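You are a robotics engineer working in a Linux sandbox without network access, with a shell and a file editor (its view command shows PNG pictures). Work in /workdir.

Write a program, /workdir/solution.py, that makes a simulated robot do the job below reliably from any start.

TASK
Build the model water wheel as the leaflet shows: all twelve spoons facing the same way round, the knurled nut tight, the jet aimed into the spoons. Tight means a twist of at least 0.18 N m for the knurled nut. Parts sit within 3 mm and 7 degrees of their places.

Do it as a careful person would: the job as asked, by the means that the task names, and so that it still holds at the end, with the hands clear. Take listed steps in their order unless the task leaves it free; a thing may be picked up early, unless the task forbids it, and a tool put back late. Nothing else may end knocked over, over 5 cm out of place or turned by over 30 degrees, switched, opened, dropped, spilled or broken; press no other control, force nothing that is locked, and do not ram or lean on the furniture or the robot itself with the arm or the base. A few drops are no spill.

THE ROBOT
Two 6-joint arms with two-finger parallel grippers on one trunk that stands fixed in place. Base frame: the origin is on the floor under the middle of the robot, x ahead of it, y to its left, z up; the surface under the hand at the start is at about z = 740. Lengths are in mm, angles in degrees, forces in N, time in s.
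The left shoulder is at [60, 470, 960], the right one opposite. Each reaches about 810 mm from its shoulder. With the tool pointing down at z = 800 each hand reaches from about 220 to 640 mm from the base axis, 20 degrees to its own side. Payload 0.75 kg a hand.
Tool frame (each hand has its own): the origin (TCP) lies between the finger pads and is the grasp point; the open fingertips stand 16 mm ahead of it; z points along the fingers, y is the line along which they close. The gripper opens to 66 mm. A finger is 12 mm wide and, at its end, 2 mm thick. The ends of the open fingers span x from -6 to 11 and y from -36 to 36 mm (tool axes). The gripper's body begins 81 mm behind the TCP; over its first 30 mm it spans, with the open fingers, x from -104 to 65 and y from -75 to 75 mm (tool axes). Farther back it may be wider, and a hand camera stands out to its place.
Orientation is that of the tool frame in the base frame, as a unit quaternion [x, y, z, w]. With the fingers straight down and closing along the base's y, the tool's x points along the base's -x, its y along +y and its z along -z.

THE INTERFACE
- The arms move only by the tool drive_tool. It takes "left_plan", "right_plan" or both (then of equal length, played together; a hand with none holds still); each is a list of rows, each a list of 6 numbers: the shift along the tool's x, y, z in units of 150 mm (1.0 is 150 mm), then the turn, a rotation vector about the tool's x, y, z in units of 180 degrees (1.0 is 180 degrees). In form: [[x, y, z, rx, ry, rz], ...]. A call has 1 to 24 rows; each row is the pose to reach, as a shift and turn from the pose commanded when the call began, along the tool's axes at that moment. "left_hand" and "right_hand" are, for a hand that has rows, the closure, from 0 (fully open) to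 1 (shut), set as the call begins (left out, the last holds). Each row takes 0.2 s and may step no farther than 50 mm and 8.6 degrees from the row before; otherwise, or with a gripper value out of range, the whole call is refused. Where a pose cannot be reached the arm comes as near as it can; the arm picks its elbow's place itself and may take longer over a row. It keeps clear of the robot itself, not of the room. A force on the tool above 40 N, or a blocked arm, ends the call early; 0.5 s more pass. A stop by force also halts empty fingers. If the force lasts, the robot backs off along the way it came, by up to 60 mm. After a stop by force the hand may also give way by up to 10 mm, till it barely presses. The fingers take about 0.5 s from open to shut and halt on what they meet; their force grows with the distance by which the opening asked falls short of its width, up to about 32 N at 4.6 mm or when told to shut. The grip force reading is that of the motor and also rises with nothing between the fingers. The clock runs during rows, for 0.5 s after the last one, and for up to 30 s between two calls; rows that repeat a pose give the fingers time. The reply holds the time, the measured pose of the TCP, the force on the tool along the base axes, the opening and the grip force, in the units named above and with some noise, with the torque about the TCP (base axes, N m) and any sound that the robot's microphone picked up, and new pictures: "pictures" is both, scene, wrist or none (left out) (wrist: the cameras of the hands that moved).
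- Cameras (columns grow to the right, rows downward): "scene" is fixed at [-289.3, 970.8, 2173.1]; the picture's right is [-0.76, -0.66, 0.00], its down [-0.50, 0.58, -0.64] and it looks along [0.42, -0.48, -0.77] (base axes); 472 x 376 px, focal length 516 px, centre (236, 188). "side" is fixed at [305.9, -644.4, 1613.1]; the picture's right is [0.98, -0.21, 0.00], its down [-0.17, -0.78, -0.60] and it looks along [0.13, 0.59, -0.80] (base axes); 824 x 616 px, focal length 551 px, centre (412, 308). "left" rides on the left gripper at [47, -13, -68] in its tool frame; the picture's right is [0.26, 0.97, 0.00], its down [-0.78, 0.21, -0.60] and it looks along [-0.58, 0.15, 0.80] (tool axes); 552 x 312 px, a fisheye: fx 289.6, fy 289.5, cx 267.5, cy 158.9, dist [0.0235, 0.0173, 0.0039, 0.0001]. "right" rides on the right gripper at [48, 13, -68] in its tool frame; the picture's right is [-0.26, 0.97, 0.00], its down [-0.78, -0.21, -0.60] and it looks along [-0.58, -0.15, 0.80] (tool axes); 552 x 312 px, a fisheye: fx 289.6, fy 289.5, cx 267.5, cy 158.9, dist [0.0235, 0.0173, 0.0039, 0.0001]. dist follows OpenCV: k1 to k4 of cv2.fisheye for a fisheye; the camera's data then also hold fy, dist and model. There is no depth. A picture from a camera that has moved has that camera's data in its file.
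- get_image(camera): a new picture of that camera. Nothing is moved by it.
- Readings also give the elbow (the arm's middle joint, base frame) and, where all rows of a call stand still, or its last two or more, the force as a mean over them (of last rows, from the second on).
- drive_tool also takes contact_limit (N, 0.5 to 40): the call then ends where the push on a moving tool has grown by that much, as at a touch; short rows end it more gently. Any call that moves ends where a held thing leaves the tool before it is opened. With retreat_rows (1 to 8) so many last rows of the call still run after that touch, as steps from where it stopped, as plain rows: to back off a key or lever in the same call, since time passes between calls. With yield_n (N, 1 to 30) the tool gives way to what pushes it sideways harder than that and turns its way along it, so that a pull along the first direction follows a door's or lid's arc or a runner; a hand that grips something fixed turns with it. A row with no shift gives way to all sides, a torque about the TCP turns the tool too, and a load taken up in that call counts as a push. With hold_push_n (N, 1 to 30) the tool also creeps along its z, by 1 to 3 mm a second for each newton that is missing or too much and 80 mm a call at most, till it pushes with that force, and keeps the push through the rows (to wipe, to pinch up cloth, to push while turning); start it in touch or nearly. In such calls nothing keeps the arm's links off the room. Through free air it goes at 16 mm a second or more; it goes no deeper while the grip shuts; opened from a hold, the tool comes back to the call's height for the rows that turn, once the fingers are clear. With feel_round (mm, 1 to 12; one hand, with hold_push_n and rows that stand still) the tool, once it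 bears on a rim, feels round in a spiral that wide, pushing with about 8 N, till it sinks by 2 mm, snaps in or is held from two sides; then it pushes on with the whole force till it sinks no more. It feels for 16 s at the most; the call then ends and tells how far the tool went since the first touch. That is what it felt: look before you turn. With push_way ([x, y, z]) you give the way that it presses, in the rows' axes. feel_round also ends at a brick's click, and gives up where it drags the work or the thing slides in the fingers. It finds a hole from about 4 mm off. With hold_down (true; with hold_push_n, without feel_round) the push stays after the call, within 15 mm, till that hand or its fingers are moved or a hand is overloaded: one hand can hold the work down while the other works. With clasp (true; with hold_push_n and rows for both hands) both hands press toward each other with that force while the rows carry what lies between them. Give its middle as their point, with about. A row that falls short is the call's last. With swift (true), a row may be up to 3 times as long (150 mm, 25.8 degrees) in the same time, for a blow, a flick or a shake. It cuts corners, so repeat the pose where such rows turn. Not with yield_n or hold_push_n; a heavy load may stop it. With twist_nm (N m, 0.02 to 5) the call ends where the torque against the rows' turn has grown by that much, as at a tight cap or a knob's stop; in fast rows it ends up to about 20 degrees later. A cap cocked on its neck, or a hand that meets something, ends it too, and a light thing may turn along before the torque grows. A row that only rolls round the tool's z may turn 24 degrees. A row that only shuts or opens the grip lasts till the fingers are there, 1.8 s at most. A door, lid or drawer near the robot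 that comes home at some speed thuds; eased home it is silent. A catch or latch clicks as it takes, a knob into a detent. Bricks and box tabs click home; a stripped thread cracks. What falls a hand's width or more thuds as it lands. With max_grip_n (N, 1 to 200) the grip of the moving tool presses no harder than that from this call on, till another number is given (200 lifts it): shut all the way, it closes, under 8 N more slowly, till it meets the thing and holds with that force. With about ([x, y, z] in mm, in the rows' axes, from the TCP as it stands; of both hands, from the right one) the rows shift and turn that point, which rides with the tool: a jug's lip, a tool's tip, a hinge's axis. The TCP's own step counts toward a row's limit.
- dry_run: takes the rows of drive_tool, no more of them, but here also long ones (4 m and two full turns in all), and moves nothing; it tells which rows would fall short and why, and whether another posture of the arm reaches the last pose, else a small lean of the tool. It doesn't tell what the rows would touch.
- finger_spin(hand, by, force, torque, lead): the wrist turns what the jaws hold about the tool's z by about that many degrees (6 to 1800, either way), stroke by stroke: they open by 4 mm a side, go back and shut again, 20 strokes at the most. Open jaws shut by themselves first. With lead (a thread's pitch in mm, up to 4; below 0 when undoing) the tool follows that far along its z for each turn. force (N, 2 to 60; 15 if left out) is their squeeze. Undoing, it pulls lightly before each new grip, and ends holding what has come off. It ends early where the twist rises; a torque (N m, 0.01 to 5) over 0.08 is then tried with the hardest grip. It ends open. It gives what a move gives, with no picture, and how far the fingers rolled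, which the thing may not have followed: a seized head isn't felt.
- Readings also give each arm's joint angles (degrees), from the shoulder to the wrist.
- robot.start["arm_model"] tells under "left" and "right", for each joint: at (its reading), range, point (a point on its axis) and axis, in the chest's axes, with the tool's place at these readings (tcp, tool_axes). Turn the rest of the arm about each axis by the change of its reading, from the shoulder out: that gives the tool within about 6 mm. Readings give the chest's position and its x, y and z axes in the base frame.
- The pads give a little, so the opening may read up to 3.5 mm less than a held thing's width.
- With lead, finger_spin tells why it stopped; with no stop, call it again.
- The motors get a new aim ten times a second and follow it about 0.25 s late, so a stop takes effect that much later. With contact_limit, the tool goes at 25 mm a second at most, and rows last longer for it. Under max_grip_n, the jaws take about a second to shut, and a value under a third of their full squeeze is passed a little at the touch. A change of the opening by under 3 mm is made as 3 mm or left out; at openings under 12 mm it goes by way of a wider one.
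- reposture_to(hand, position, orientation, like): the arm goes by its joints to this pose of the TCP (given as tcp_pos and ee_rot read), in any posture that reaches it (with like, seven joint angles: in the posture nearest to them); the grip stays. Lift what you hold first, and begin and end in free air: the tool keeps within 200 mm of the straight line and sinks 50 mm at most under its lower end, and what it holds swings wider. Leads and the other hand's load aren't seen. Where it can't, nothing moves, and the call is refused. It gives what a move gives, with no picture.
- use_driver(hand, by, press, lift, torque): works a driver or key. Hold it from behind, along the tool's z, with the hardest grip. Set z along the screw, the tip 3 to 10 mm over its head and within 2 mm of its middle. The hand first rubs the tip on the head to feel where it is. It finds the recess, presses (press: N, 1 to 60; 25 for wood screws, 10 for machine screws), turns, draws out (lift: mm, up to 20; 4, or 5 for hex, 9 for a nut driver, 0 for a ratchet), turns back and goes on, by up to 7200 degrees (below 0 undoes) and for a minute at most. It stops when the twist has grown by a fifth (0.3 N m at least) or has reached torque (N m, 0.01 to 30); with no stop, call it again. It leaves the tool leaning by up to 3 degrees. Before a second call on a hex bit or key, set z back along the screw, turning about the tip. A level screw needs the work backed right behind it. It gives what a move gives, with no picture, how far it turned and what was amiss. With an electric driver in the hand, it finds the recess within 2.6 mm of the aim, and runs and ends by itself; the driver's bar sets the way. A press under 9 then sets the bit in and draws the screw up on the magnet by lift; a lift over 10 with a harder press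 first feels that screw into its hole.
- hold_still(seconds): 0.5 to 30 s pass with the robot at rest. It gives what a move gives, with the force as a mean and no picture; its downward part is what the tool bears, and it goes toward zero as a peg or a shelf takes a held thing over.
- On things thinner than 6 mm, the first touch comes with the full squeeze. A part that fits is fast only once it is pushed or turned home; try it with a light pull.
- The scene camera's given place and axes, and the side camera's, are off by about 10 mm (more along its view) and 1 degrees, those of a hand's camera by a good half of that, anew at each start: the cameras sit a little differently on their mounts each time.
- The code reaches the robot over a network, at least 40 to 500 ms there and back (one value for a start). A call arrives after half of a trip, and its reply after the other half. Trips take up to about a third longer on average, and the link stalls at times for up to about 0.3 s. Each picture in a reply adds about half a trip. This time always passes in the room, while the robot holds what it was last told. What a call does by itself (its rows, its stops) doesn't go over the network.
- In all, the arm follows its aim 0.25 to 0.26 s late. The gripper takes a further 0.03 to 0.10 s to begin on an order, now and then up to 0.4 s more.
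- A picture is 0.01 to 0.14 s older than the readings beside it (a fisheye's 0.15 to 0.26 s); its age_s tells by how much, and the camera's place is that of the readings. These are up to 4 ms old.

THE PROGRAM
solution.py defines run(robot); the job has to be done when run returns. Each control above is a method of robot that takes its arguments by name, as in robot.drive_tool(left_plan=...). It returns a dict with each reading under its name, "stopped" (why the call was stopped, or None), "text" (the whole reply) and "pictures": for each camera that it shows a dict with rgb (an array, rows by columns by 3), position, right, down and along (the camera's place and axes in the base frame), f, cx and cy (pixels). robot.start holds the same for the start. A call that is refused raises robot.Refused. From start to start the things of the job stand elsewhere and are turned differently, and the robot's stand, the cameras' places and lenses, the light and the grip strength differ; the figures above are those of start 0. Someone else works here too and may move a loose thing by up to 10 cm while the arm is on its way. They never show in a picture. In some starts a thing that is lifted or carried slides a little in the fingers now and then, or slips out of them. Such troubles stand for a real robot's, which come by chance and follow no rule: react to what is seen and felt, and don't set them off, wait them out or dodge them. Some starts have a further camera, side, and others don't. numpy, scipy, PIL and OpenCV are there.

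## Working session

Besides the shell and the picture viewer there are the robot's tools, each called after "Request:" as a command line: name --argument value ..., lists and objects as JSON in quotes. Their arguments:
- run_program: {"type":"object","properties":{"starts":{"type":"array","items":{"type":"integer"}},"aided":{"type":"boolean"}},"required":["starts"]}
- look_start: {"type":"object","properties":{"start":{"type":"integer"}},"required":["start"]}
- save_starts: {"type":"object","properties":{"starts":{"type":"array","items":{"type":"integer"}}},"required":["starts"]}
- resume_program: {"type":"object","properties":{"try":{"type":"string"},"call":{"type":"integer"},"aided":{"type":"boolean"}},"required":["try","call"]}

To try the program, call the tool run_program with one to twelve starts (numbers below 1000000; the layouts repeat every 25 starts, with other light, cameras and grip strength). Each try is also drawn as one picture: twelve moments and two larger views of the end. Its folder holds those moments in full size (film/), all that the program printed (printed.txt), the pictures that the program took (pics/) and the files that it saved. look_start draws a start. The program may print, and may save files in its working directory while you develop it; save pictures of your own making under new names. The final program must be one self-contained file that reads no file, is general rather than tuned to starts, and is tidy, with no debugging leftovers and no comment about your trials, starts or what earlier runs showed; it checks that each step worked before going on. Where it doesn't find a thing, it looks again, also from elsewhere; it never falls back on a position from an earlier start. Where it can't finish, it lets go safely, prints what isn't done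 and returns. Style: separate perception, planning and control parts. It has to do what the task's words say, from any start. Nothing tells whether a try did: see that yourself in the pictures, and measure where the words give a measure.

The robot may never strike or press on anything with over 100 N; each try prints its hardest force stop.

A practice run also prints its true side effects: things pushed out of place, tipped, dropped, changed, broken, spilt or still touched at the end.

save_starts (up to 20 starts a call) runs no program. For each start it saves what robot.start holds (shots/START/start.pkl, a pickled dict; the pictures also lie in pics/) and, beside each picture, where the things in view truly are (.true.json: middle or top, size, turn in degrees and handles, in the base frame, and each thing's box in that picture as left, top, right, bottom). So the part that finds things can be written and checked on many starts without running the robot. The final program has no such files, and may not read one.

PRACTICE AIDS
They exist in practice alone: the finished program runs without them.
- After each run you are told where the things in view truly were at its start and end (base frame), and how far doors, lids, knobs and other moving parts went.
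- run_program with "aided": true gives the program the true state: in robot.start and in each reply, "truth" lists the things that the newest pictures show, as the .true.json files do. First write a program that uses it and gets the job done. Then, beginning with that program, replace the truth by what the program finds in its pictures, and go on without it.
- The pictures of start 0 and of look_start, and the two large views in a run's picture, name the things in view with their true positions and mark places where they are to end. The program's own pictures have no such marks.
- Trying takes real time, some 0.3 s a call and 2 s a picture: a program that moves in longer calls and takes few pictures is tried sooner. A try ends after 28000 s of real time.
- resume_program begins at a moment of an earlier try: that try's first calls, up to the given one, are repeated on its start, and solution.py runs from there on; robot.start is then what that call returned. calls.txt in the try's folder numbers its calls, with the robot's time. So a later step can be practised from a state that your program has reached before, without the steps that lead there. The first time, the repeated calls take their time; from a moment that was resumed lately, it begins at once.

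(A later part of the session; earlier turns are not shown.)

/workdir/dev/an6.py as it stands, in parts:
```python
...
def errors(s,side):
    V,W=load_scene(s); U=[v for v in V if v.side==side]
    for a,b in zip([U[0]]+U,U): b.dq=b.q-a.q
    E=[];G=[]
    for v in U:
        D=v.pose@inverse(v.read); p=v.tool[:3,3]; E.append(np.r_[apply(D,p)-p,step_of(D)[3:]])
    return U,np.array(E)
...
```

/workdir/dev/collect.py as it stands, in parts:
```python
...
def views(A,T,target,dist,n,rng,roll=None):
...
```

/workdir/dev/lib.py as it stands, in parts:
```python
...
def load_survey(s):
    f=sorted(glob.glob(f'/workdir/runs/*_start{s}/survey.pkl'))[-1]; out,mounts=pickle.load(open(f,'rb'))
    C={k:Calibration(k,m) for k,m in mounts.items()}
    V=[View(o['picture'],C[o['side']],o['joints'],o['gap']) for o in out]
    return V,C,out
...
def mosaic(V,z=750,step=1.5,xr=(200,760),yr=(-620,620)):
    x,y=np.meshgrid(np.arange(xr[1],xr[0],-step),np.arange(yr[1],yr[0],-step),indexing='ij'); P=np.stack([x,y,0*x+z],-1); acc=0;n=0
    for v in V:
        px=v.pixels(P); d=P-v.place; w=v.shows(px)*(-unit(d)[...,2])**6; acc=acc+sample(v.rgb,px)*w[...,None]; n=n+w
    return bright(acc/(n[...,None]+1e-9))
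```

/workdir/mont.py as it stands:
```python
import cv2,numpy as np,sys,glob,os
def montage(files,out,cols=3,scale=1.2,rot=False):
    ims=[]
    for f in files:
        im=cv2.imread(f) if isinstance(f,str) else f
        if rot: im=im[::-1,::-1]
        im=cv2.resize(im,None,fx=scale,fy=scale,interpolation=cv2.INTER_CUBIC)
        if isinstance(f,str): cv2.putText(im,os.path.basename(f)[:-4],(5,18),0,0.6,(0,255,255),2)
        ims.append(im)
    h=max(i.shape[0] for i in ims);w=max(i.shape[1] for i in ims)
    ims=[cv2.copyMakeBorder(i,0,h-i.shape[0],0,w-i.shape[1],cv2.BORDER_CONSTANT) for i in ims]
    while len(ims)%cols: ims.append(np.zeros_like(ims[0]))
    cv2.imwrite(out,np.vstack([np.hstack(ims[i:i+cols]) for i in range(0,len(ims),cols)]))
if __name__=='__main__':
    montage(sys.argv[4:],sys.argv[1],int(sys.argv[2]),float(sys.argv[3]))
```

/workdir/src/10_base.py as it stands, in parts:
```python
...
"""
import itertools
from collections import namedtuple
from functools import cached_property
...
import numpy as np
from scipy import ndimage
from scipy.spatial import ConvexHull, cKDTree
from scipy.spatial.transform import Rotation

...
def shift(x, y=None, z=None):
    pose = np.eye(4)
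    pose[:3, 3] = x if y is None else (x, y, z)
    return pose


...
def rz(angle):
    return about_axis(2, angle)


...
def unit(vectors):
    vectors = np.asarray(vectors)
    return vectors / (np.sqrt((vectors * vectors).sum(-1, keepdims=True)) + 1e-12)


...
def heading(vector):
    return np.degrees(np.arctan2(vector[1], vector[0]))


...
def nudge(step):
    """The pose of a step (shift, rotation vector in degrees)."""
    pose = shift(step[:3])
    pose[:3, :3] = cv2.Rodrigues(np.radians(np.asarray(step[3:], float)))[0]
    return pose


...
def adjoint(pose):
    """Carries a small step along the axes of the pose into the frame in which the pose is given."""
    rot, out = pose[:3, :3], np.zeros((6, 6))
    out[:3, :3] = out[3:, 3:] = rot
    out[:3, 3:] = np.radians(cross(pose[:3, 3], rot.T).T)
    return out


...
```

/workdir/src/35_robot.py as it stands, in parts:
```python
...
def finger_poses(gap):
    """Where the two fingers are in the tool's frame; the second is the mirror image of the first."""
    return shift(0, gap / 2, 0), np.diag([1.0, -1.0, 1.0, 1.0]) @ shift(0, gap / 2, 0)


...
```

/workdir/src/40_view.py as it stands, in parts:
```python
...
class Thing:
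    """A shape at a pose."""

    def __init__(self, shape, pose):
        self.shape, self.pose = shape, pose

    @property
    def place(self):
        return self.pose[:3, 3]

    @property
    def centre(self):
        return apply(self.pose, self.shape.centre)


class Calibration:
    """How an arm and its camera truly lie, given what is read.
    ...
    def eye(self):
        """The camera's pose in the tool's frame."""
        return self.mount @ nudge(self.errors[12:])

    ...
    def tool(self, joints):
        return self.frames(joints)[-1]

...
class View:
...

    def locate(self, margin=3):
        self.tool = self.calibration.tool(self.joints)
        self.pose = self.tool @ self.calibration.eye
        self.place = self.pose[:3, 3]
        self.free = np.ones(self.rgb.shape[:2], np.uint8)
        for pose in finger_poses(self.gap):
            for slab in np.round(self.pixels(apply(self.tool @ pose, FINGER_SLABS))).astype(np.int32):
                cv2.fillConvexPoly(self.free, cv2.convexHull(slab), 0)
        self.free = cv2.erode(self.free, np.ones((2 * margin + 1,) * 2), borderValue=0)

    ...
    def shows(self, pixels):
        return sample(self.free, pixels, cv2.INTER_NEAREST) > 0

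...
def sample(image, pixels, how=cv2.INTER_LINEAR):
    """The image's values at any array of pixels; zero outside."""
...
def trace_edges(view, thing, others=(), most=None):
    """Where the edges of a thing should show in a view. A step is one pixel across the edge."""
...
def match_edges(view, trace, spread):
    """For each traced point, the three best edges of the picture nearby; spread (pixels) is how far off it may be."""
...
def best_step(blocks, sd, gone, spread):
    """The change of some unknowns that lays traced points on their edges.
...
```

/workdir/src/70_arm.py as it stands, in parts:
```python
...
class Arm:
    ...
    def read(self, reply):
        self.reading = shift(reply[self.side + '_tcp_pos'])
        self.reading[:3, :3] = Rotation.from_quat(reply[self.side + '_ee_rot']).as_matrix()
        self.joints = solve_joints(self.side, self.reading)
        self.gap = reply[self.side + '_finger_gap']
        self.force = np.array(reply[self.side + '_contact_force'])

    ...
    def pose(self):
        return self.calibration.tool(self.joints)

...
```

View /workdir/v/a.png

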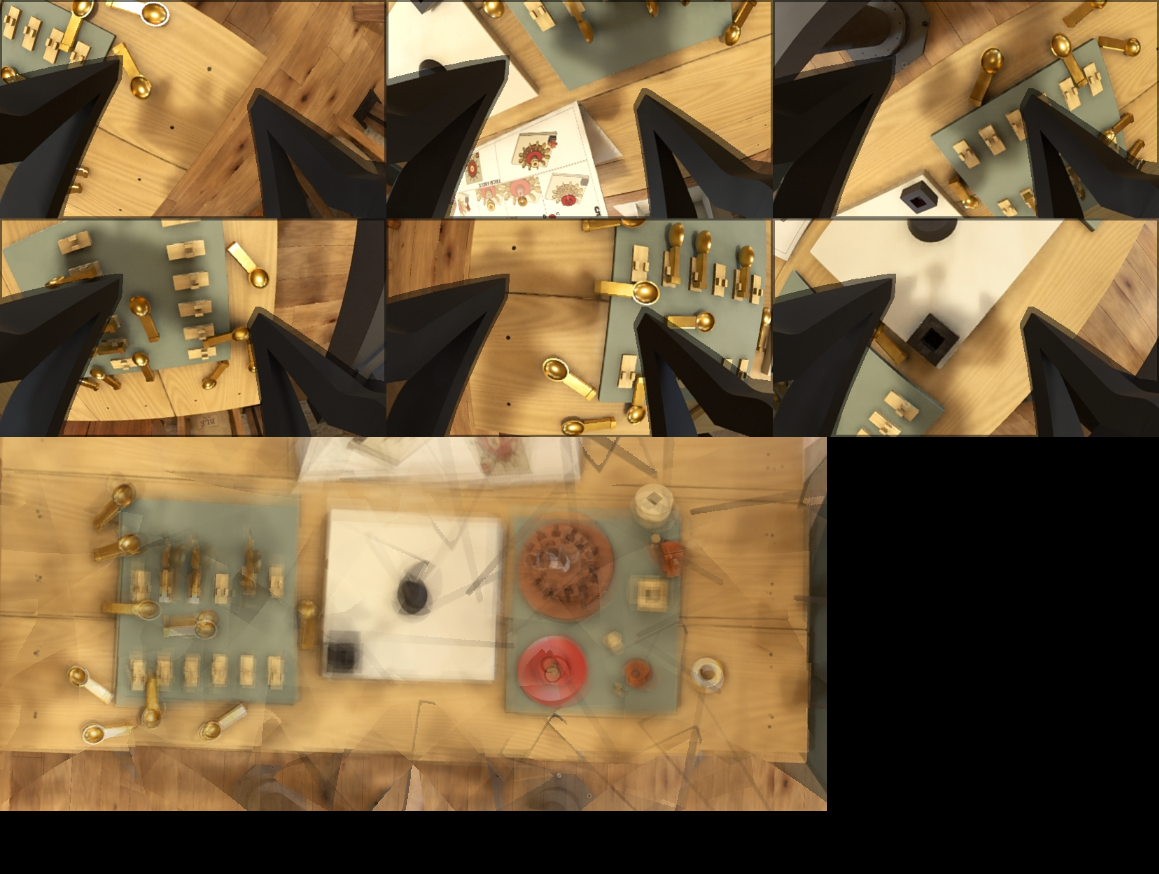

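Request:
run_program --starts '[1,2,3,4,5,6,7,8,9,10,11,12]' --aided true

```text
start 1: the program ran to its end; ended at 148 s after 44 calls; force stops 0; side effects: none; picture: runs/009_start1/film.png
truly, at the start (base frame, mm): wheel stand middle [520.0, -23.0, 793.0], turned 90.0 degrees; brass spoon middle [524.0, 409.0, 746.0], turned 12.0 degrees; brass spoon middle [422.0, 320.0, 764.0], turned 0.0 degrees; brass spoon middle [422.0, 280.0, 764.0], turned 0.0 degrees; brass spoon middle [422.0, 240.0, 764.0], turned 0.0 degrees; brass spoon middle [397.0, 399.0, 750.0], turned -176.0 degrees; brass spoon middle [442.0, 182.0, 756.0], turned 2.0 degrees; brass spoon middle [612.0, 385.0, 758.0], turned 80.0 degrees; brass spoon middle [552.0, 320.0, 764.0], turned 0.0 degrees; brass spoon middle [460.0, 432.0, 746.0], turned -92.0 degrees; brass spoon middle [342.0, 158.0, 746.0], turned 92.0 degrees; brass spoon middle [326.0, 281.0, 746.0], turned 123.0 degrees; brass spoon middle [546.0, 222.0, 758.0], turned 1.0 degrees; thrust washer middle [476.0, -421.0, 754.0], turned 9.0 degrees; wooden hub middle [570.0, -295.0, 784.0], turned -90.0 degrees; cover plate middle [417.0, -278.0, 758.0], turned -90.0 degrees
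truly, at the end (base frame, mm): wheel stand middle [520.0, -23.0, 793.0], turned 90.0 degrees; brass spoon middle [524.0, 409.0, 746.0], turned 12.0 degrees; brass spoon middle [422.0, 320.0, 764.0], turned 0.0 degrees; brass spoon middle [422.0, 280.0, 764.0], turned 0.0 degrees; brass spoon middle [422.0, 240.0, 764.0], turned 0.0 degrees; brass spoon middle [397.0, 399.0, 750.0], turned -176.0 degrees; brass spoon middle [442.0, 182.0, 756.0], turned 2.0 degrees; brass spoon middle [612.0, 385.0, 758.0], turned 80.0 degrees; brass spoon middle [552.0, 320.0, 764.0], turned 0.0 degrees; brass spoon middle [460.0, 432.0, 746.0], turned -92.0 degrees; brass spoon middle [342.0, 158.0, 746.0], turned 92.0 degrees; brass spoon middle [326.0, 281.0, 746.0], turned 123.0 degrees; brass spoon middle [546.0, 222.0, 758.0], turned 1.0 degrees; thrust washer middle [476.0, -421.0, 754.0], turned 9.0 degrees; wooden hub middle [570.0, -295.0, 784.0], turned -90.0 degrees; cover plate middle [417.0, -278.0, 758.0], turned -90.0 degrees
43 calls 110 s; keys 5

start 2: the program ran to its end; ended at 150 s after 45 calls; force stops 0; side effects: none; picture: runs/009_start2/film.png
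truly, at the start (base frame, mm): wheel stand middle [465.0, -40.0, 793.0], turned -90.0 degrees; brass spoon middle [354.0, 385.0, 754.0], turned 112.0 degrees; brass spoon middle [372.0, 320.0, 764.0], turned 0.0 degrees; brass spoon middle [372.0, 280.0, 764.0], turned 0.0 degrees; brass spoon middle [372.0, 240.0, 764.0], turned 0.0 degrees; brass spoon middle [372.0, 200.0, 764.0], turned 0.0 degrees; brass spoon middle [404.0, 138.0, 754.0], turned 52.0 degrees; brass spoon middle [502.0, 360.0, 764.0], turned 0.0 degrees; brass spoon middle [502.0, 320.0, 764.0], turned 0.0 degrees; brass spoon middle [277.0, 326.0, 746.0], turned 93.0 degrees; brass spoon middle [281.0, 164.0, 746.0], turned 111.0 degrees; brass spoon middle [507.0, 398.0, 750.0], turned -179.0 degrees; brass spoon middle [502.0, 160.0, 764.0], turned 0.0 degrees; thrust washer middle [310.0, -358.0, 754.0], turned 16.0 degrees; wooden hub middle [508.0, -280.0, 784.0], turned -88.0 degrees; cover plate middle [355.0, -267.0, 758.0], turned -88.0 degrees
truly, at the end (base frame, mm): wheel stand middle [465.0, -40.0, 793.0], turned -90.0 degrees; brass spoon middle [354.0, 385.0, 754.0], turned 112.0 degrees; brass spoon middle [372.0, 320.0, 764.0], turned 0.0 degrees; brass spoon middle [372.0, 280.0, 764.0], turned 0.0 degrees; brass spoon middle [372.0, 240.0, 764.0], turned 0.0 degrees; brass spoon middle [372.0, 200.0, 764.0], turned 0.0 degrees; brass spoon middle [404.0, 138.0, 754.0], turned 52.0 degrees; brass spoon middle [502.0, 360.0, 764.0], turned 0.0 degrees; brass spoon middle [502.0, 320.0, 764.0], turned 0.0 degrees; brass spoon middle [277.0, 326.0, 746.0], turned 93.0 degrees; brass spoon middle [281.0, 164.0, 746.0], turned 111.0 degrees; brass spoon middle [507.0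, 398.0, 750.0], turned -179.0 degrees; brass spoon middle [502.0, 160.0, 764.0], turned 0.0 degrees; thrust washer middle [310.0, -358.0, 754.0], turned 16.0 degrees; wooden hub middle [508.0, -280.0, 784.0], turned -88.0 degrees; cover plate middle [355.0, -267.0, 758.0], turned -88.0 degrees
44 calls 109 s; keys 5

start 3: the program ran to its end; ended at 145 s after 45 calls; force stops 0; side effects: none; picture: runs/009_start3/film.png
truly, at the start (base frame, mm): wheel stand middle [491.0, -34.0, 793.0], turned -91.0 degrees; brass spoon middle [312.0, 431.0, 746.0], turned -61.0 degrees; brass spoon middle [372.0, 320.0, 764.0], turned 0.0 degrees; brass spoon middle [270.0, 256.0, 746.0], turned 103.0 degrees; brass spoon middle [372.0, 240.0, 764.0], turned 0.0 degrees; brass spoon middle [372.0, 200.0, 764.0], turned 0.0 degrees; brass spoon middle [372.0, 143.0, 756.0], turned 39.0 degrees; brass spoon middle [502.0, 360.0, 764.0], turned 0.0 degrees; brass spoon middle [502.0, 320.0, 764.0], turned 0.0 degrees; brass spoon middle [502.0, 280.0, 764.0], turned 0.0 degrees; brass spoon middle [481.0, 420.0, 746.0], turned 11.0 degrees; brass spoon middle [464.0, 189.0, 759.0], turned -18.0 degrees; brass spoon middle [384.0, 402.0, 746.0], turned 172.0 degrees; thrust washer middle [291.0, -374.0, 754.0], turned -169.0 degrees; wooden hub middle [509.0, -286.0, 784.0], turned -94.0 degrees; cover plate middle [357.0, -259.0, 758.0], turned -94.0 degrees
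truly, at the end (base frame, mm): wheel stand middle [491.0, -34.0, 793.0], turned -91.0 degrees; brass spoon middle [312.0, 431.0, 746.0], turned -61.0 degrees; brass spoon middle [372.0, 320.0, 764.0], turned 0.0 degrees; brass spoon middle [270.0, 256.0, 746.0], turned 103.0 degrees; brass spoon middle [372.0, 240.0, 764.0], turned 0.0 degrees; brass spoon middle [372.0, 200.0, 764.0], turned 0.0 degrees; brass spoon middle [372.0, 143.0, 756.0], turned 39.0 degrees; brass spoon middle [502.0, 360.0, 764.0], turned 0.0 degrees; brass spoon middle [502.0, 320.0, 764.0], turned 0.0 degrees; brass spoon middle [502.0, 280.0, 764.0], turned 0.0 degrees; brass spoon middle [481.0, 420.0, 746.0], turned 11.0 degrees; brass spoon middle [464.0, 189.0, 759.0], turned -18.0 degrees; brass spoon middle [384.0, 402.0, 746.0], turned 172.0 degrees; thrust washer middle [291.0, -374.0, 754.0], turned -169.0 degrees; wooden hub middle [509.0, -286.0, 784.0], turned -94.0 degrees; cover plate middle [357.0, -259.0, 758.0], turned -94.0 degrees
44 calls 104 s; keys 5

start 4: the program ran to its end; ended at 161 s after 45 calls; force stops 0; side effects: none; picture: runs/009_start4/film.png
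truly, at the start (base frame, mm): wheel stand middle [415.0, -90.0, 793.0], turned -90.0 degrees; brass spoon middle [302.0, 364.0, 746.0], turned 20.0 degrees; brass spoon middle [234.0, 272.0, 745.0], turned -92.0 degrees; brass spoon middle [315.0, 233.0, 764.0], turned 1.0 degrees; brass spoon middle [393.0, 73.0, 753.0], turned 152.0 degrees; brass spoon middle [316.0, 152.0, 764.0], turned -1.0 degrees; brass spoon middle [366.0, 199.0, 756.0], turned 80.0 degrees; brass spoon middle [449.0, 325.0, 762.0], turned -177.0 degrees; brass spoon middle [368.0, 290.0, 756.0], turned -14.0 degrees; brass spoon middle [511.0, 318.0, 756.0], turned 73.0 degrees; brass spoon middle [447.0, 189.0, 764.0], turned -1.0 degrees; brass spoon middle [446.0, 149.0, 764.0], turned -1.0 degrees; brass spoon middle [465.0, 355.0, 746.0], turned -173.0 degrees; thrust washer middle [285.0, -509.0, 751.0], turned -12.0 degrees; wooden hub middle [468.0, -333.0, 784.0], turned -92.0 degrees; cover plate middle [315.0, -311.0, 758.0], turned -92.0 degrees
truly, at the end (base frame, mm): wheel stand middle [387.0, -102.0, 793.0], turned -90.0 degrees; brass spoon middle [302.0, 364.0, 746.0], turned 20.0 degrees; brass spoon middle [234.0, 272.0, 745.0], turned -92.0 degrees; brass spoon middle [315.0, 233.0, 764.0], turned 1.0 degrees; brass spoon middle [393.0, 73.0, 753.0], turned 152.0 degrees; brass spoon middle [316.0, 152.0, 764.0], turned -1.0 degrees; brass spoon middle [366.0, 199.0, 756.0], turned 80.0 degrees; brass spoon middle [449.0, 325.0, 762.0], turned -177.0 degrees; brass spoon middle [368.0, 290.0, 756.0], turned -14.0 degrees; brass spoon middle [511.0, 318.0, 756.0], turned 73.0 degrees; brass spoon middle [447.0, 189.0, 764.0], turned -1.0 degrees; brass spoon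 middle [446.0, 149.0, 764.0], turned -1.0 degrees; brass spoon middle [465.0, 355.0, 746.0], turned -173.0 degrees; thrust washer middle [285.0, -509.0, 751.0], turned -12.0 degrees; wooden hub middle [468.0, -333.0, 784.0], turned -92.0 degrees; cover plate middle [315.0, -311.0, 758.0], turned -92.0 degrees
44 calls 113 s; keys 5

start 5: the program ran to its end; ended at 158 s after 44 calls; force stops 0; side effects: none; picture: runs/009_start5/film.png
truly, at the start (base frame, mm): wheel stand middle [465.0, -40.0, 793.0], turned -90.0 degrees; brass spoon middle [292.0, 379.0, 753.0], turned -98.0 degrees; brass spoon middle [353.0, 305.0, 764.0], turned 9.0 degrees; brass spoon middle [359.0, 266.0, 764.0], turned 9.0 degrees; brass spoon middle [282.0, 261.0, 750.0], turned -73.0 degrees; brass spoon middle [371.0, 187.0, 764.0], turned 9.0 degrees; brass spoon middle [385.0, 115.0, 752.0], turned -150.0 degrees; brass spoon middle [363.0, 389.0, 753.0], turned -49.0 degrees; brass spoon middle [424.0, 175.0, 756.0], turned 91.0 degrees; brass spoon middle [518.0, 203.0, 756.0], turned -67.0 degrees; brass spoon middle [545.0, 405.0, 753.0], turned -59.0 degrees; brass spoon middle [431.0, 398.0, 751.0], turned 39.0 degrees; brass spoon middle [285.0, 111.0, 746.0], turned 112.0 degrees; thrust washer middle [402.0, -491.0, 744.0], turned -174.0 degrees; wooden hub middle [520.0, -295.0, 784.0], turned -90.0 degrees; cover plate middle [367.0, -278.0, 758.0], turned -90.0 degrees
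truly, at the end (base frame, mm): wheel stand middle [465.0, -40.0, 793.0], turned -90.0 degrees; brass spoon middle [292.0, 379.0, 753.0], turned -98.0 degrees; brass spoon middle [353.0, 305.0, 764.0], turned 9.0 degrees; brass spoon middle [359.0, 266.0, 764.0], turned 9.0 degrees; brass spoon middle [282.0, 261.0, 750.0], turned -73.0 degrees; brass spoon middle [371.0, 187.0, 764.0], turned 9.0 degrees; brass spoon middle [385.0, 115.0, 752.0], turned -150.0 degrees; brass spoon middle [363.0, 389.0, 753.0], turned -49.0 degrees; brass spoon middle [424.0, 175.0, 756.0], turned 91.0 degrees; brass spoon middle [518.0, 203.0, 756.0], turned -67.0 degrees; brass spoon middle [545.0, 405.0, 753.0], turned -59.0 degrees; brass spoon middle [431.0, 398.0, 751.0], turned 39.0 degrees; brass spoon middle [285.0, 111.0, 746.0], turned 112.0 degrees; thrust washer middle [402.0, -491.0, 744.0], turned -174.0 degrees; wooden hub middle [520.0, -295.0, 784.0], turned -90.0 degrees; cover plate middle [367.0, -278.0, 758.0], turned -90.0 degrees
43 calls 110 s; keys 5

start 6: the program ran to its end; ended at 147 s after 45 calls; force stops 0; side effects: none; picture: runs/009_start6/film.png
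truly, at the start (base frame, mm): wheel stand middle [525.0, 3.0, 793.0], turned -98.0 degrees; brass spoon middle [422.0, 410.0, 764.0], turned 0.0 degrees; brass spoon middle [422.0, 370.0, 764.0], turned 0.0 degrees; brass spoon middle [497.0, 354.0, 756.0], turned -90.0 degrees; brass spoon middle [497.0, 448.0, 751.0], turned 145.0 degrees; brass spoon middle [422.0, 250.0, 764.0], turned 0.0 degrees; brass spoon middle [422.0, 210.0, 764.0], turned 0.0 degrees; brass spoon middle [587.0, 493.0, 746.0], turned -2.0 degrees; brass spoon middle [552.0, 370.0, 764.0], turned 0.0 degrees; brass spoon middle [404.0, 490.0, 746.0], turned -10.0 degrees; brass spoon middle [337.0, 329.0, 745.0], turned -98.0 degrees; brass spoon middle [552.0, 250.0, 764.0], turned 0.0 degrees; brass spoon middle [552.0, 210.0, 764.0], turned 0.0 degrees; thrust washer middle [440.0, -249.0, 754.0], turned -97.0 degrees; wooden hub middle [570.0, -245.0, 784.0], turned -90.0 degrees; cover plate middle [392.0, -430.0, 756.0], turned 89.0 degrees
truly, at the end (base frame, mm): wheel stand middle [525.0, 3.0, 793.0], turned -98.0 degrees; brass spoon middle [422.0, 410.0, 764.0], turned 0.0 degrees; brass spoon middle [422.0, 370.0, 764.0], turned 0.0 degrees; brass spoon middle [497.0, 354.0, 756.0], turned -90.0 degrees; brass spoon middle [497.0, 448.0, 751.0], turned 145.0 degrees; brass spoon middle [422.0, 250.0, 764.0], turned 0.0 degrees; brass spoon middle [422.0, 210.0, 764.0], turned 0.0 degrees; brass spoon middle [587.0, 493.0, 746.0], turned -2.0 degrees; brass spoon middle [552.0, 370.0, 764.0], turned 0.0 degrees; brass spoon middle [404.0, 490.0, 746.0], turned -10.0 degrees; brass spoon middle [337.0, 329.0, 745.0], turned -98.0 degrees; brass spoon middle [552.0,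 250.0, 764.0], turned 0.0 degrees; brass spoon middle [552.0, 210.0, 764.0], turned 0.0 degrees; thrust washer middle [440.0, -249.0, 754.0], turned -97.0 degrees; wooden hub middle [570.0, -245.0, 784.0], turned -90.0 degrees; cover plate middle [392.0, -430.0, 756.0], turned 89.0 degrees
44 calls 104 s; keys 5

start 7: the program ran to its end; ended at 144 s after 45 calls; force stops 0; side effects: none; picture: runs/009_start7/film.png
truly, at the start (base frame, mm): wheel stand middle [467.0, -48.0, 793.0], turned -87.0 degrees; brass spoon middle [371.0, 361.0, 764.0], turned 2.0 degrees; brass spoon middle [372.0, 320.0, 764.0], turned 0.0 degrees; brass spoon middle [417.0, 325.0, 756.0], turned 87.0 degrees; brass spoon middle [415.0, 260.0, 756.0], turned -34.0 degrees; brass spoon middle [372.0, 200.0, 764.0], turned 0.0 degrees; brass spoon middle [372.0, 160.0, 764.0], turned 0.0 degrees; brass spoon middle [506.0, 372.0, 764.0], turned 57.0 degrees; brass spoon middle [364.0, 402.0, 746.0], turned 173.0 degrees; brass spoon middle [309.0, 331.0, 754.0], turned -61.0 degrees; brass spoon middle [502.0, 240.0, 764.0], turned 0.0 degrees; brass spoon middle [502.0, 200.0, 764.0], turned 0.0 degrees; brass spoon middle [311.0, 225.0, 754.0], turned 165.0 degrees; thrust washer middle [303.0, -376.0, 753.0], turned -153.0 degrees; wooden hub middle [520.0, -295.0, 784.0], turned -90.0 degrees; cover plate middle [367.0, -278.0, 758.0], turned -90.0 degrees
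truly, at the end (base frame, mm): wheel stand middle [467.0, -48.0, 793.0], turned -87.0 degrees; brass spoon middle [371.0, 361.0, 764.0], turned 2.0 degrees; brass spoon middle [372.0, 320.0, 764.0], turned 0.0 degrees; brass spoon middle [417.0, 325.0, 756.0], turned 87.0 degrees; brass spoon middle [415.0, 260.0, 756.0], turned -34.0 degrees; brass spoon middle [372.0, 200.0, 764.0], turned 0.0 degrees; brass spoon middle [372.0, 160.0, 764.0], turned 0.0 degrees; brass spoon middle [506.0, 372.0, 764.0], turned 57.0 degrees; brass spoon middle [364.0, 402.0, 746.0], turned 173.0 degrees; brass spoon middle [309.0, 331.0, 754.0], turned -61.0 degrees; brass spoon middle [502.0, 240.0, 764.0], turned 0.0 degrees; brass spoon middle [502.0, 200.0, 764.0], turned 0.0 degrees; brass spoon middle [311.0, 225.0, 754.0], turned 165.0 degrees; thrust washer middle [303.0, -376.0, 753.0], turned -153.0 degrees; wooden hub middle [520.0, -295.0, 784.0], turned -90.0 degrees; cover plate middle [367.0, -278.0, 758.0], turned -90.0 degrees
44 calls 106 s; keys 5

start 8: the program ran to its end; ended at 159 s after 44 calls; force stops 0; side effects: none; picture: runs/009_start8/film.png
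truly, at the start (base frame, mm): wheel stand middle [414.0, -86.0, 793.0], turned -96.0 degrees; brass spoon middle [322.0, 310.0, 764.0], turned 0.0 degrees; brass spoon middle [322.0, 270.0, 764.0], turned 0.0 degrees; brass spoon middle [322.0, 230.0, 764.0], turned 0.0 degrees; brass spoon middle [422.0, 381.0, 746.0], turned 4.0 degrees; brass spoon middle [243.0, 208.0, 746.0], turned -97.0 degrees; brass spoon middle [322.0, 110.0, 764.0], turned 0.0 degrees; brass spoon middle [452.0, 310.0, 764.0], turned 0.0 degrees; brass spoon middle [282.0, 392.0, 746.0], turned 37.0 degrees; brass spoon middle [452.0, 230.0, 764.0], turned 0.0 degrees; brass spoon middle [452.0, 190.0, 764.0], turned 0.0 degrees; brass spoon middle [452.0, 150.0, 764.0], turned 0.0 degrees; brass spoon middle [452.0, 110.0, 764.0], turned 0.0 degrees; thrust washer middle [289.0, -542.0, 744.0], turned 169.0 degrees; wooden hub middle [470.0, -345.0, 784.0], turned -90.0 degrees; cover plate middle [317.0, -328.0, 758.0], turned -90.0 degrees
truly, at the end (base frame, mm): wheel stand middle [414.0, -86.0, 793.0], turned -96.0 degrees; brass spoon middle [322.0, 310.0, 764.0], turned 0.0 degrees; brass spoon middle [322.0, 270.0, 764.0], turned 0.0 degrees; brass spoon middle [322.0, 230.0, 764.0], turned 0.0 degrees; brass spoon middle [422.0, 381.0, 746.0], turned 4.0 degrees; brass spoon middle [243.0, 208.0, 746.0], turned -97.0 degrees; brass spoon middle [322.0, 110.0, 764.0], turned 0.0 degrees; brass spoon middle [452.0, 310.0, 764.0], turned 0.0 degrees; brass spoon middle [282.0, 392.0, 746.0], turned 37.0 degrees; brass spoon middle [452.0, 230.0, 764.0], turned 0.0 degrees; brass spoon middle [452.0, 190.0, 764.0], turned 0.0 degrees; brass spoon middle [452.0, 150.0,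 764.0], turned 0.0 degrees; brass spoon middle [452.0, 110.0, 764.0], turned 0.0 degrees; thrust washer middle [289.0, -542.0, 744.0], turned 169.0 degrees; wooden hub middle [470.0, -345.0, 784.0], turned -90.0 degrees; cover plate middle [317.0, -328.0, 758.0], turned -90.0 degrees
43 calls 110 s; keys 5

start 9: the program ran to its end; ended at 142 s after 45 calls; force stops 0; side effects: none; picture: runs/009_start9/film.png
truly, at the start (base frame, mm): wheel stand middle [409.0, -49.0, 793.0], turned -83.0 degrees; brass spoon middle [330.0, 409.0, 751.0], turned 87.0 degrees; brass spoon middle [321.0, 321.0, 764.0], turned 2.0 degrees; brass spoon middle [322.0, 280.0, 764.0], turned 0.0 degrees; brass spoon middle [268.0, 445.0, 746.0], turned 15.0 degrees; brass spoon middle [232.0, 324.0, 746.0], turned 86.0 degrees; brass spoon middle [314.0, 172.0, 764.0], turned 164.0 degrees; brass spoon middle [515.0, 402.0, 746.0], turned 6.0 degrees; brass spoon middle [452.0, 320.0, 764.0], turned 0.0 degrees; brass spoon middle [367.0, 285.0, 756.0], turned 90.0 degrees; brass spoon middle [452.0, 240.0, 764.0], turned 0.0 degrees; brass spoon middle [452.0, 200.0, 764.0], turned 0.0 degrees; brass spoon middle [452.0, 160.0, 764.0], turned 0.0 degrees; thrust washer middle [239.0, -438.0, 749.0], turned 112.0 degrees; wooden hub middle [470.0, -295.0, 784.0], turned -90.0 degrees; cover plate middle [317.0, -278.0, 758.0], turned -90.0 degrees
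truly, at the end (base frame, mm): wheel stand middle [409.0, -49.0, 793.0], turned -83.0 degrees; brass spoon middle [330.0, 409.0, 751.0], turned 87.0 degrees; brass spoon middle [321.0, 321.0, 764.0], turned 2.0 degrees; brass spoon middle [322.0, 280.0, 764.0], turned 0.0 degrees; brass spoon middle [268.0, 445.0, 746.0], turned 15.0 degrees; brass spoon middle [232.0, 324.0, 746.0], turned 86.0 degrees; brass spoon middle [314.0, 172.0, 764.0], turned 164.0 degrees; brass spoon middle [515.0, 402.0, 746.0], turned 6.0 degrees; brass spoon middle [452.0, 320.0, 764.0], turned 0.0 degrees; brass spoon middle [367.0, 285.0, 756.0], turned 90.0 degrees; brass spoon middle [452.0, 240.0, 764.0], turned 0.0 degrees; brass spoon middle [452.0, 200.0, 764.0], turned 0.0 degrees; brass spoon middle [452.0, 160.0, 764.0], turned 0.0 degrees; thrust washer middle [239.0, -438.0, 749.0], turned 112.0 degrees; wooden hub middle [470.0, -295.0, 784.0], turned -90.0 degrees; cover plate middle [317.0, -278.0, 758.0], turned -90.0 degrees
44 calls 103 s; keys 5

start 10: the program ran to its end; ended at 149 s after 44 calls; force stops 0; side effects: none; picture: runs/009_start10/film.png
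truly, at the start (base frame, mm): wheel stand middle [464.0, -95.0, 793.0], turned -90.0 degrees; brass spoon middle [292.0, 317.0, 746.0], turned 95.0 degrees; brass spoon middle [365.0, 238.0, 764.0], turned 153.0 degrees; brass spoon middle [459.0, 374.0, 746.0], turned 45.0 degrees; brass spoon middle [421.0, 242.0, 756.0], turned 97.0 degrees; brass spoon middle [416.0, 116.0, 756.0], turned -88.0 degrees; brass spoon middle [448.0, 119.0, 756.0], turned -88.0 degrees; brass spoon middle [294.0, 188.0, 752.0], turned -78.0 degrees; brass spoon middle [571.0, 344.0, 753.0], turned -48.0 degrees; brass spoon middle [508.0, 197.0, 760.0], turned 156.0 degrees; brass spoon middle [311.0, 69.0, 746.0], turned 167.0 degrees; brass spoon middle [398.0, 400.0, 746.0], turned -29.0 degrees; brass spoon middle [502.0, 110.0, 764.0], turned 0.0 degrees; thrust washer middle [335.0, -519.0, 754.0], turned 113.0 degrees; wooden hub middle [520.0, -345.0, 784.0], turned -90.0 degrees; cover plate middle [367.0, -328.0, 758.0], turned -90.0 degrees
truly, at the end (base frame, mm): wheel stand middle [464.0, -95.0, 793.0], turned -90.0 degrees; brass spoon middle [292.0, 317.0, 746.0], turned 95.0 degrees; brass spoon middle [365.0, 238.0, 764.0], turned 153.0 degrees; brass spoon middle [459.0, 374.0, 746.0], turned 45.0 degrees; brass spoon middle [421.0, 242.0, 756.0], turned 97.0 degrees; brass spoon middle [416.0, 116.0, 756.0], turned -88.0 degrees; brass spoon middle [448.0, 119.0, 756.0], turned -88.0 degrees; brass spoon middle [294.0, 188.0, 752.0], turned -78.0 degrees; brass spoon middle [571.0, 344.0, 753.0], turned -48.0 degrees; brass spoon middle [508.0, 197.0, 760.0], turned 156.0 degrees; brass spoon middle [311.0, 69.0, 746.0], turned 167.0 degrees; brass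 spoon middle [398.0, 400.0, 746.0], turned -29.0 degrees; brass spoon middle [502.0, 110.0, 764.0], turned 0.0 degrees; thrust washer middle [335.0, -519.0, 754.0], turned 113.0 degrees; wooden hub middle [520.0, -345.0, 784.0], turned -90.0 degrees; cover plate middle [367.0, -328.0, 758.0], turned -90.0 degrees
43 calls 105 s; keys 5

start 11: the program ran to its end; ended at 147 s after 45 calls; force stops 0; side effects: none; picture: runs/009_start11/film.png
truly, at the start (base frame, mm): wheel stand middle [525.0, 3.0, 793.0], turned -90.0 degrees; brass spoon middle [422.0, 410.0, 764.0], turned 0.0 degrees; brass spoon middle [422.0, 370.0, 764.0], turned 0.0 degrees; brass spoon middle [420.0, 330.0, 764.0], turned -2.0 degrees; brass spoon middle [313.0, 304.0, 746.0], turned 110.0 degrees; brass spoon middle [421.0, 192.0, 756.0], turned 47.0 degrees; brass spoon middle [343.0, 197.0, 746.0], turned -97.0 degrees; brass spoon middle [564.0, 458.0, 746.0], turned -167.0 degrees; brass spoon middle [451.0, 456.0, 745.0], turned -175.0 degrees; brass spoon middle [549.0, 365.0, 764.0], turned -65.0 degrees; brass spoon middle [552.0, 290.0, 764.0], turned 0.0 degrees; brass spoon middle [552.0, 250.0, 764.0], turned 0.0 degrees; brass spoon middle [470.0, 312.0, 756.0], turned 91.0 degrees; thrust washer middle [461.0, -440.0, 744.0], turned 107.0 degrees; wooden hub middle [566.0, -229.0, 784.0], turned -90.0 degrees; cover plate middle [413.0, -211.0, 758.0], turned -90.0 degrees
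truly, at the end (base frame, mm): wheel stand middle [525.0, 3.0, 793.0], turned -90.0 degrees; brass spoon middle [422.0, 410.0, 764.0], turned 0.0 degrees; brass spoon middle [422.0, 370.0, 764.0], turned 0.0 degrees; brass spoon middle [420.0, 330.0, 764.0], turned -2.0 degrees; brass spoon middle [313.0, 304.0, 746.0], turned 110.0 degrees; brass spoon middle [421.0, 192.0, 756.0], turned 47.0 degrees; brass spoon middle [343.0, 197.0, 746.0], turned -97.0 degrees; brass spoon middle [564.0, 458.0, 746.0], turned -167.0 degrees; brass spoon middle [451.0, 456.0, 745.0], turned -175.0 degrees; brass spoon middle [549.0, 365.0, 764.0], turned -65.0 degrees; brass spoon middle [552.0, 290.0, 764.0], turned 0.0 degrees; brass spoon middle [552.0, 250.0, 764.0], turned 0.0 degrees; brass spoon middle [470.0, 312.0, 756.0], turned 91.0 degrees; thrust washer middle [461.0, -440.0, 744.0], turned 107.0 degrees; wooden hub middle [566.0, -229.0, 784.0], turned -90.0 degrees; cover plate middle [413.0, -211.0, 758.0], turned -90.0 degrees
44 calls 104 s; keys 5

start 12: the program ran to its end; ended at 142 s after 45 calls; force stops 0; side effects: none; picture: runs/009_start12/film.png
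truly, at the start (base frame, mm): wheel stand middle [420.0, 5.0, 793.0], turned -82.0 degrees; brass spoon middle [322.0, 410.0, 764.0], turned 0.0 degrees; brass spoon middle [322.0, 370.0, 764.0], turned 0.0 degrees; brass spoon middle [322.0, 330.0, 764.0], turned 0.0 degrees; brass spoon middle [322.0, 290.0, 764.0], turned 0.0 degrees; brass spoon middle [305.0, 193.0, 757.0], turned -4.0 degrees; brass spoon middle [322.0, 210.0, 764.0], turned 0.0 degrees; brass spoon middle [329.0, 444.0, 751.0], turned 155.0 degrees; brass spoon middle [452.0, 370.0, 764.0], turned 0.0 degrees; brass spoon middle [413.0, 441.0, 753.0], turned -133.0 degrees; brass spoon middle [540.0, 475.0, 746.0], turned -122.0 degrees; brass spoon middle [452.0, 250.0, 764.0], turned 0.0 degrees; brass spoon middle [411.0, 302.0, 758.0], turned -163.0 degrees; thrust washer middle [290.0, -328.0, 754.0], turned -90.0 degrees; wooden hub middle [470.0, -245.0, 784.0], turned -90.0 degrees; cover plate middle [317.0, -228.0, 758.0], turned -90.0 degrees
truly, at the end (base frame, mm): wheel stand middle [420.0, 5.0, 793.0], turned -82.0 degrees; brass spoon middle [322.0, 410.0, 764.0], turned 0.0 degrees; brass spoon middle [322.0, 370.0, 764.0], turned 0.0 degrees; brass spoon middle [322.0, 330.0, 764.0], turned 0.0 degrees; brass spoon middle [322.0, 290.0, 764.0], turned 0.0 degrees; brass spoon middle [305.0, 193.0, 757.0], turned -4.0 degrees; brass spoon middle [322.0, 210.0, 764.0], turned 0.0 degrees; brass spoon middle [329.0, 444.0, 751.0], turned 155.0 degrees; brass spoon middle [452.0, 370.0, 764.0], turned 0.0 degrees; brass spoon middle [413.0, 441.0, 753.0], turned -133.0 degrees; brass spoon middle [540.0, 475.0, 746.0], turned -122.0 degrees; brass spoon middle [452.0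, 250.0, 764.0], turned 0.0 degrees; brass spoon middle [411.0, 302.0, 758.0], turned -163.0 degrees; thrust washer middle [290.0, -328.0, 754.0], turned -90.0 degrees; wooden hub middle [470.0, -245.0, 784.0], turned -90.0 degrees; cover plate middle [317.0, -228.0, 758.0], turned -90.0 degrees
44 calls 104 s; keys 5
```

```bash
cd /workdir
cat > src/45_calibrate.py <<'E'
# ----------------------------------------------------------------------------------------------------------------
# Perception: calibration
# ----------------------------------------------------------------------------------------------------------------

FLAT_SD = np.array([20, 20, 0.05, 0.01, 0.01, 5])


def finger_blocks(view, spread, columns):
    """Matches for the ends of the hand's own fingers; they bear on the camera's place on its mount."""
    bare = copy.copy(view)
    bare.free = cv2.erode(np.ones_like(view.free), np.ones((5, 5)), borderValue=0)
    traces = [trace_edges(bare, Thing(FINGER_END, view.tool @ pose)) for pose in finger_poses(view.gap)]
    return [(match_edges(bare, trace, spread), columns, -adjoint(view.pose)) for trace in traces]


def mean_view(views):
    """The mean of views of one camera: the fingers stay sharp and all else fades."""
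    view = copy.copy(views[0])
    view.rgb, view.tensors = np.mean([view.rgb for view in views], 0), {}
    return view


def calibrate_eye(fingers):
    calibration = fingers.calibration
    for spread in (10, 8, 6, 4, 3, 2, 1.5):
        blocks = finger_blocks(fingers, spread, np.arange(6))
        calibration.errors[12:] += best_step(blocks, Calibration.SD[12:], calibration.errors[12:], spread)
        fingers.locate()


def calibrate_wrist(views):
    """Finds the errors of the wrist's joints roughly, as those with which the views agree best on the table's colours."""
    calibration = views[0].calibration
    grid = np.mgrid[240:660:8, -500:500:8, TABLE + 8:TABLE + 9].reshape(3, -1).T
    grid = grid[grid[:, 1] * INWARD[calibration.side] < 100]
    colours = [cv2.GaussianBlur(view.colours()[..., 1:], (0, 0), 2) for view in views]

    def disagreement(errors):
        calibration.errors[3:6] = errors
        values, weights = [], []
        for view, colour in zip(views, colours):
            view.pose = calibration.tool(view.joints) @ calibration.eye
            pixels = view.pixels(grid)
            values.append(sample(colour, pixels))
            weights.append(view.shows(pixels) * unit(grid - view.place)[:, 2] ** 4)
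        values, weights = np.array(values), np.array(weights)[..., None]
        mean = (values * weights).sum(0) / (weights.sum(0) + 1e-9)
        return (np.minimum(abs(values - mean), 0.2) * weights).sum() / weights.sum()

    start = min(itertools.product((-4, 0, 4), (-4, 0, 4), [0]), key=disagreement)
    simplex = np.r_[[start], start + 2 * np.eye(3)]
    best = optimize.minimize(disagreement, start, method='Nelder-Mead', options=dict(initial_simplex=simplex, xatol=0.25))
    calibration.errors[3:6] = best.x


def calibrate(views, finger_views, landmarks, spreads, others=()):
    """Adjusts both arms' calibrations and the places of landmarks, which lie flat on the table, to all the views."""
    calibrations = [view.calibration for view in finger_views]
    columns = {item: 18 * k + np.arange(18) for k, item in enumerate(calibrations)}
    columns.update({item: 18 * len(calibrations) + 6 * k + np.arange(6) for k, item in enumerate(landmarks)})
    sd = np.r_[np.tile(Calibration.SD, len(calibrations)), np.tile(FLAT_SD, len(landmarks))]
    for spread in spreads:
        blocks = []
        for view in finger_views:
            blocks += 4 * finger_blocks(view, min(spread, 2), columns[view.calibration][12:])
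        for view in views:
            slopes = view.calibration.slopes(view.joints)
            for thing in landmarks:
                if np.linalg.norm((thing.place - view.place)[:2]) < 450:
                    trace = trace_edges(view, thing, others, 400)
                    blocks.append((match_edges(view, trace, spread), np.r_[columns[view.calibration], columns[thing]],
                                   np.c_[-slopes, adjoint(thing.pose)]))
        gone = np.concatenate([item.errors for item in calibrations] + [np.zeros(6 * len(landmarks))])
        step = best_step(blocks, sd, gone, spread)
        for item in calibrations:
            item.errors += step[columns[item]]
        for thing in landmarks:
            moved = thing.pose @ nudge(step[columns[thing]])
            thing.pose = shift(*moved[:2, 3], TABLE) @ rz(heading(moved[:2, 0]))
        for view in (*views, *finger_views):
            view.locate()
E
python3 - <<'E'
s=open('/workdir/src/10_base.py').read()
s=s.replace("import itertools\n","import copy\nimport itertools\n").replace("from scipy import ndimage\nfrom scipy.spatial import ConvexHull, cKDTree\n","from scipy import ndimage, optimize\n")
open('/workdir/src/10_base.py','w').write(s)
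s=open('/workdir/src/40_view.py').read()
s=s.replace('''        self.place = self.pose[:3, 3]
        self.free = np.ones''','''        self.free = np.ones''').replace('''    def locate(self, margin=3):''','''    @property
    def place(self):
        return self.pose[:3, 3]

    def locate(self, margin=3):''')
open('/workdir/src/40_view.py','w').write(s)
E
cd dev; cat > t3.py <<'E'
from lib import *
ims=[]
for s in range(13):
    V,C,out=load_survey(s); t=time.time()
    for side in C:
        U=[v for v in V if v.calibration.side==side]; f=mean_view(U); calibrate_eye(f)
        for v in U: v.locate()
        calibrate_wrist(U)
        for v in U: v.locate()
    print(s,round(time.time()-t,1),*[np.r_[c.errors[3:6],c.errors[12:]] for c in C.values()])
    pickle.dump({k:c.errors for k,c in C.items()},open(f'/workdir/v/rough{s}.pkl','wb'))
    if s%2: ims.append(mosaic(V,748,2.2,(200,740),(-580,560)))
montage(ims,'/workdir/v/a.png',2,1.2)
E
export OMP_NUM_THREADS=1 OPENBLAS_NUM_THREADS=1; python3 t3.py
```

```text
0 1.9 [-2.    0.54 -0.52  0.32 -1.89  1.36 -0.2  -0.1  -0.33] [-0.11 -1.56 -1.78 -1.96  2.68  0.79 -0.7   0.06 -0.12]
1 2.2 [ 1.79 -1.18  1.42  2.    4.83  3.    0.08  0.43  0.61] [-1.22 -0.05  4.4  -3.4  -1.21  1.04  0.   -0.35 -0.66]
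2 2.0 [-1.41  1.29  3.73  2.92  3.56  2.98  0.12 -0.02 -0.14] [-3.51 -0.58 -0.96  0.28  6.95  1.99 -0.18  0.31  0.43]
3 2.1 [ 3.05 -2.27 -1.73  0.37  0.07 -2.94  0.08  0.25  0.1 ] [-0.14  0.86  2.82 -4.72  6.86 -9.27 -0.18  0.02 -0.26]
4 1.9 [-2.45  0.63 -0.77  2.46  2.2   5.84  0.32  0.17  0.24] [-2.63  2.9   2.04 -4.57 -1.39 -1.92 -0.26 -0.13 -0.32]
5 2.0 [ 0.5  -1.73  0.14  0.86 -4.64 -3.93 -0.14  0.24 -0.35] [-2.91 -1.6   1.43  3.06 -2.05 -0.75  0.13  0.21 -0.05]
6 2.0 [ 2.24  0.24 -1.48 -5.64 -2.12 -2.68 -0.   -0.39  0.25] [ 0.    1.54  4.81  6.34  5.57 -1.52 -0.08  0.12  0.23]
7 2.0 [-2.8  -4.91 -0.54 -6.93  3.77 -7.33  0.26  0.15 -0.13] [-3.45 -0.23 -3.52 -6.7  -1.4  -7.39 -0.34 -0.1   0.21]
8 2.0 [ 2.71 -0.63  1.87  1.51 -0.31 -1.79 -0.35 -0.08  0.31] [-5.74 -2.73 -1.16 -4.77  4.64  2.87 -0.3   0.    0.36]
9 2.2 [-6.19  0.07  0.05  0.33 -3.84 -4.57  0.13 -0.29  0.26] [ 0.21 -1.63 -3.08  2.74  2.97  2.07 -0.19  0.07  0.42]
10 2.1 [ 0.53  1.03 -1.79  3.01  1.96 -2.13 -0.15 -0.31  0.55] [-3.5  -0.13 -4.37  2.19 -4.65 -1.76 -0.36  0.23  0.1 ]
11 2.1 [ 1.91 -0.59 -2.85  5.52  3.65 -8.59 -0.26  0.21 -0.05] [-0.67 -0.8  -2.7  -7.01 -1.25 -2.38  0.3  -0.46 -0.13]
12 2.1 [ 0.39 -1.99 -4.22 -1.24  0.49 -6.12 -0.69  0.11  0.66] [ 1.13 -0.84 -1.13 -1.64 -3.48  5.29 -0.13  0.52  0.14]
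```

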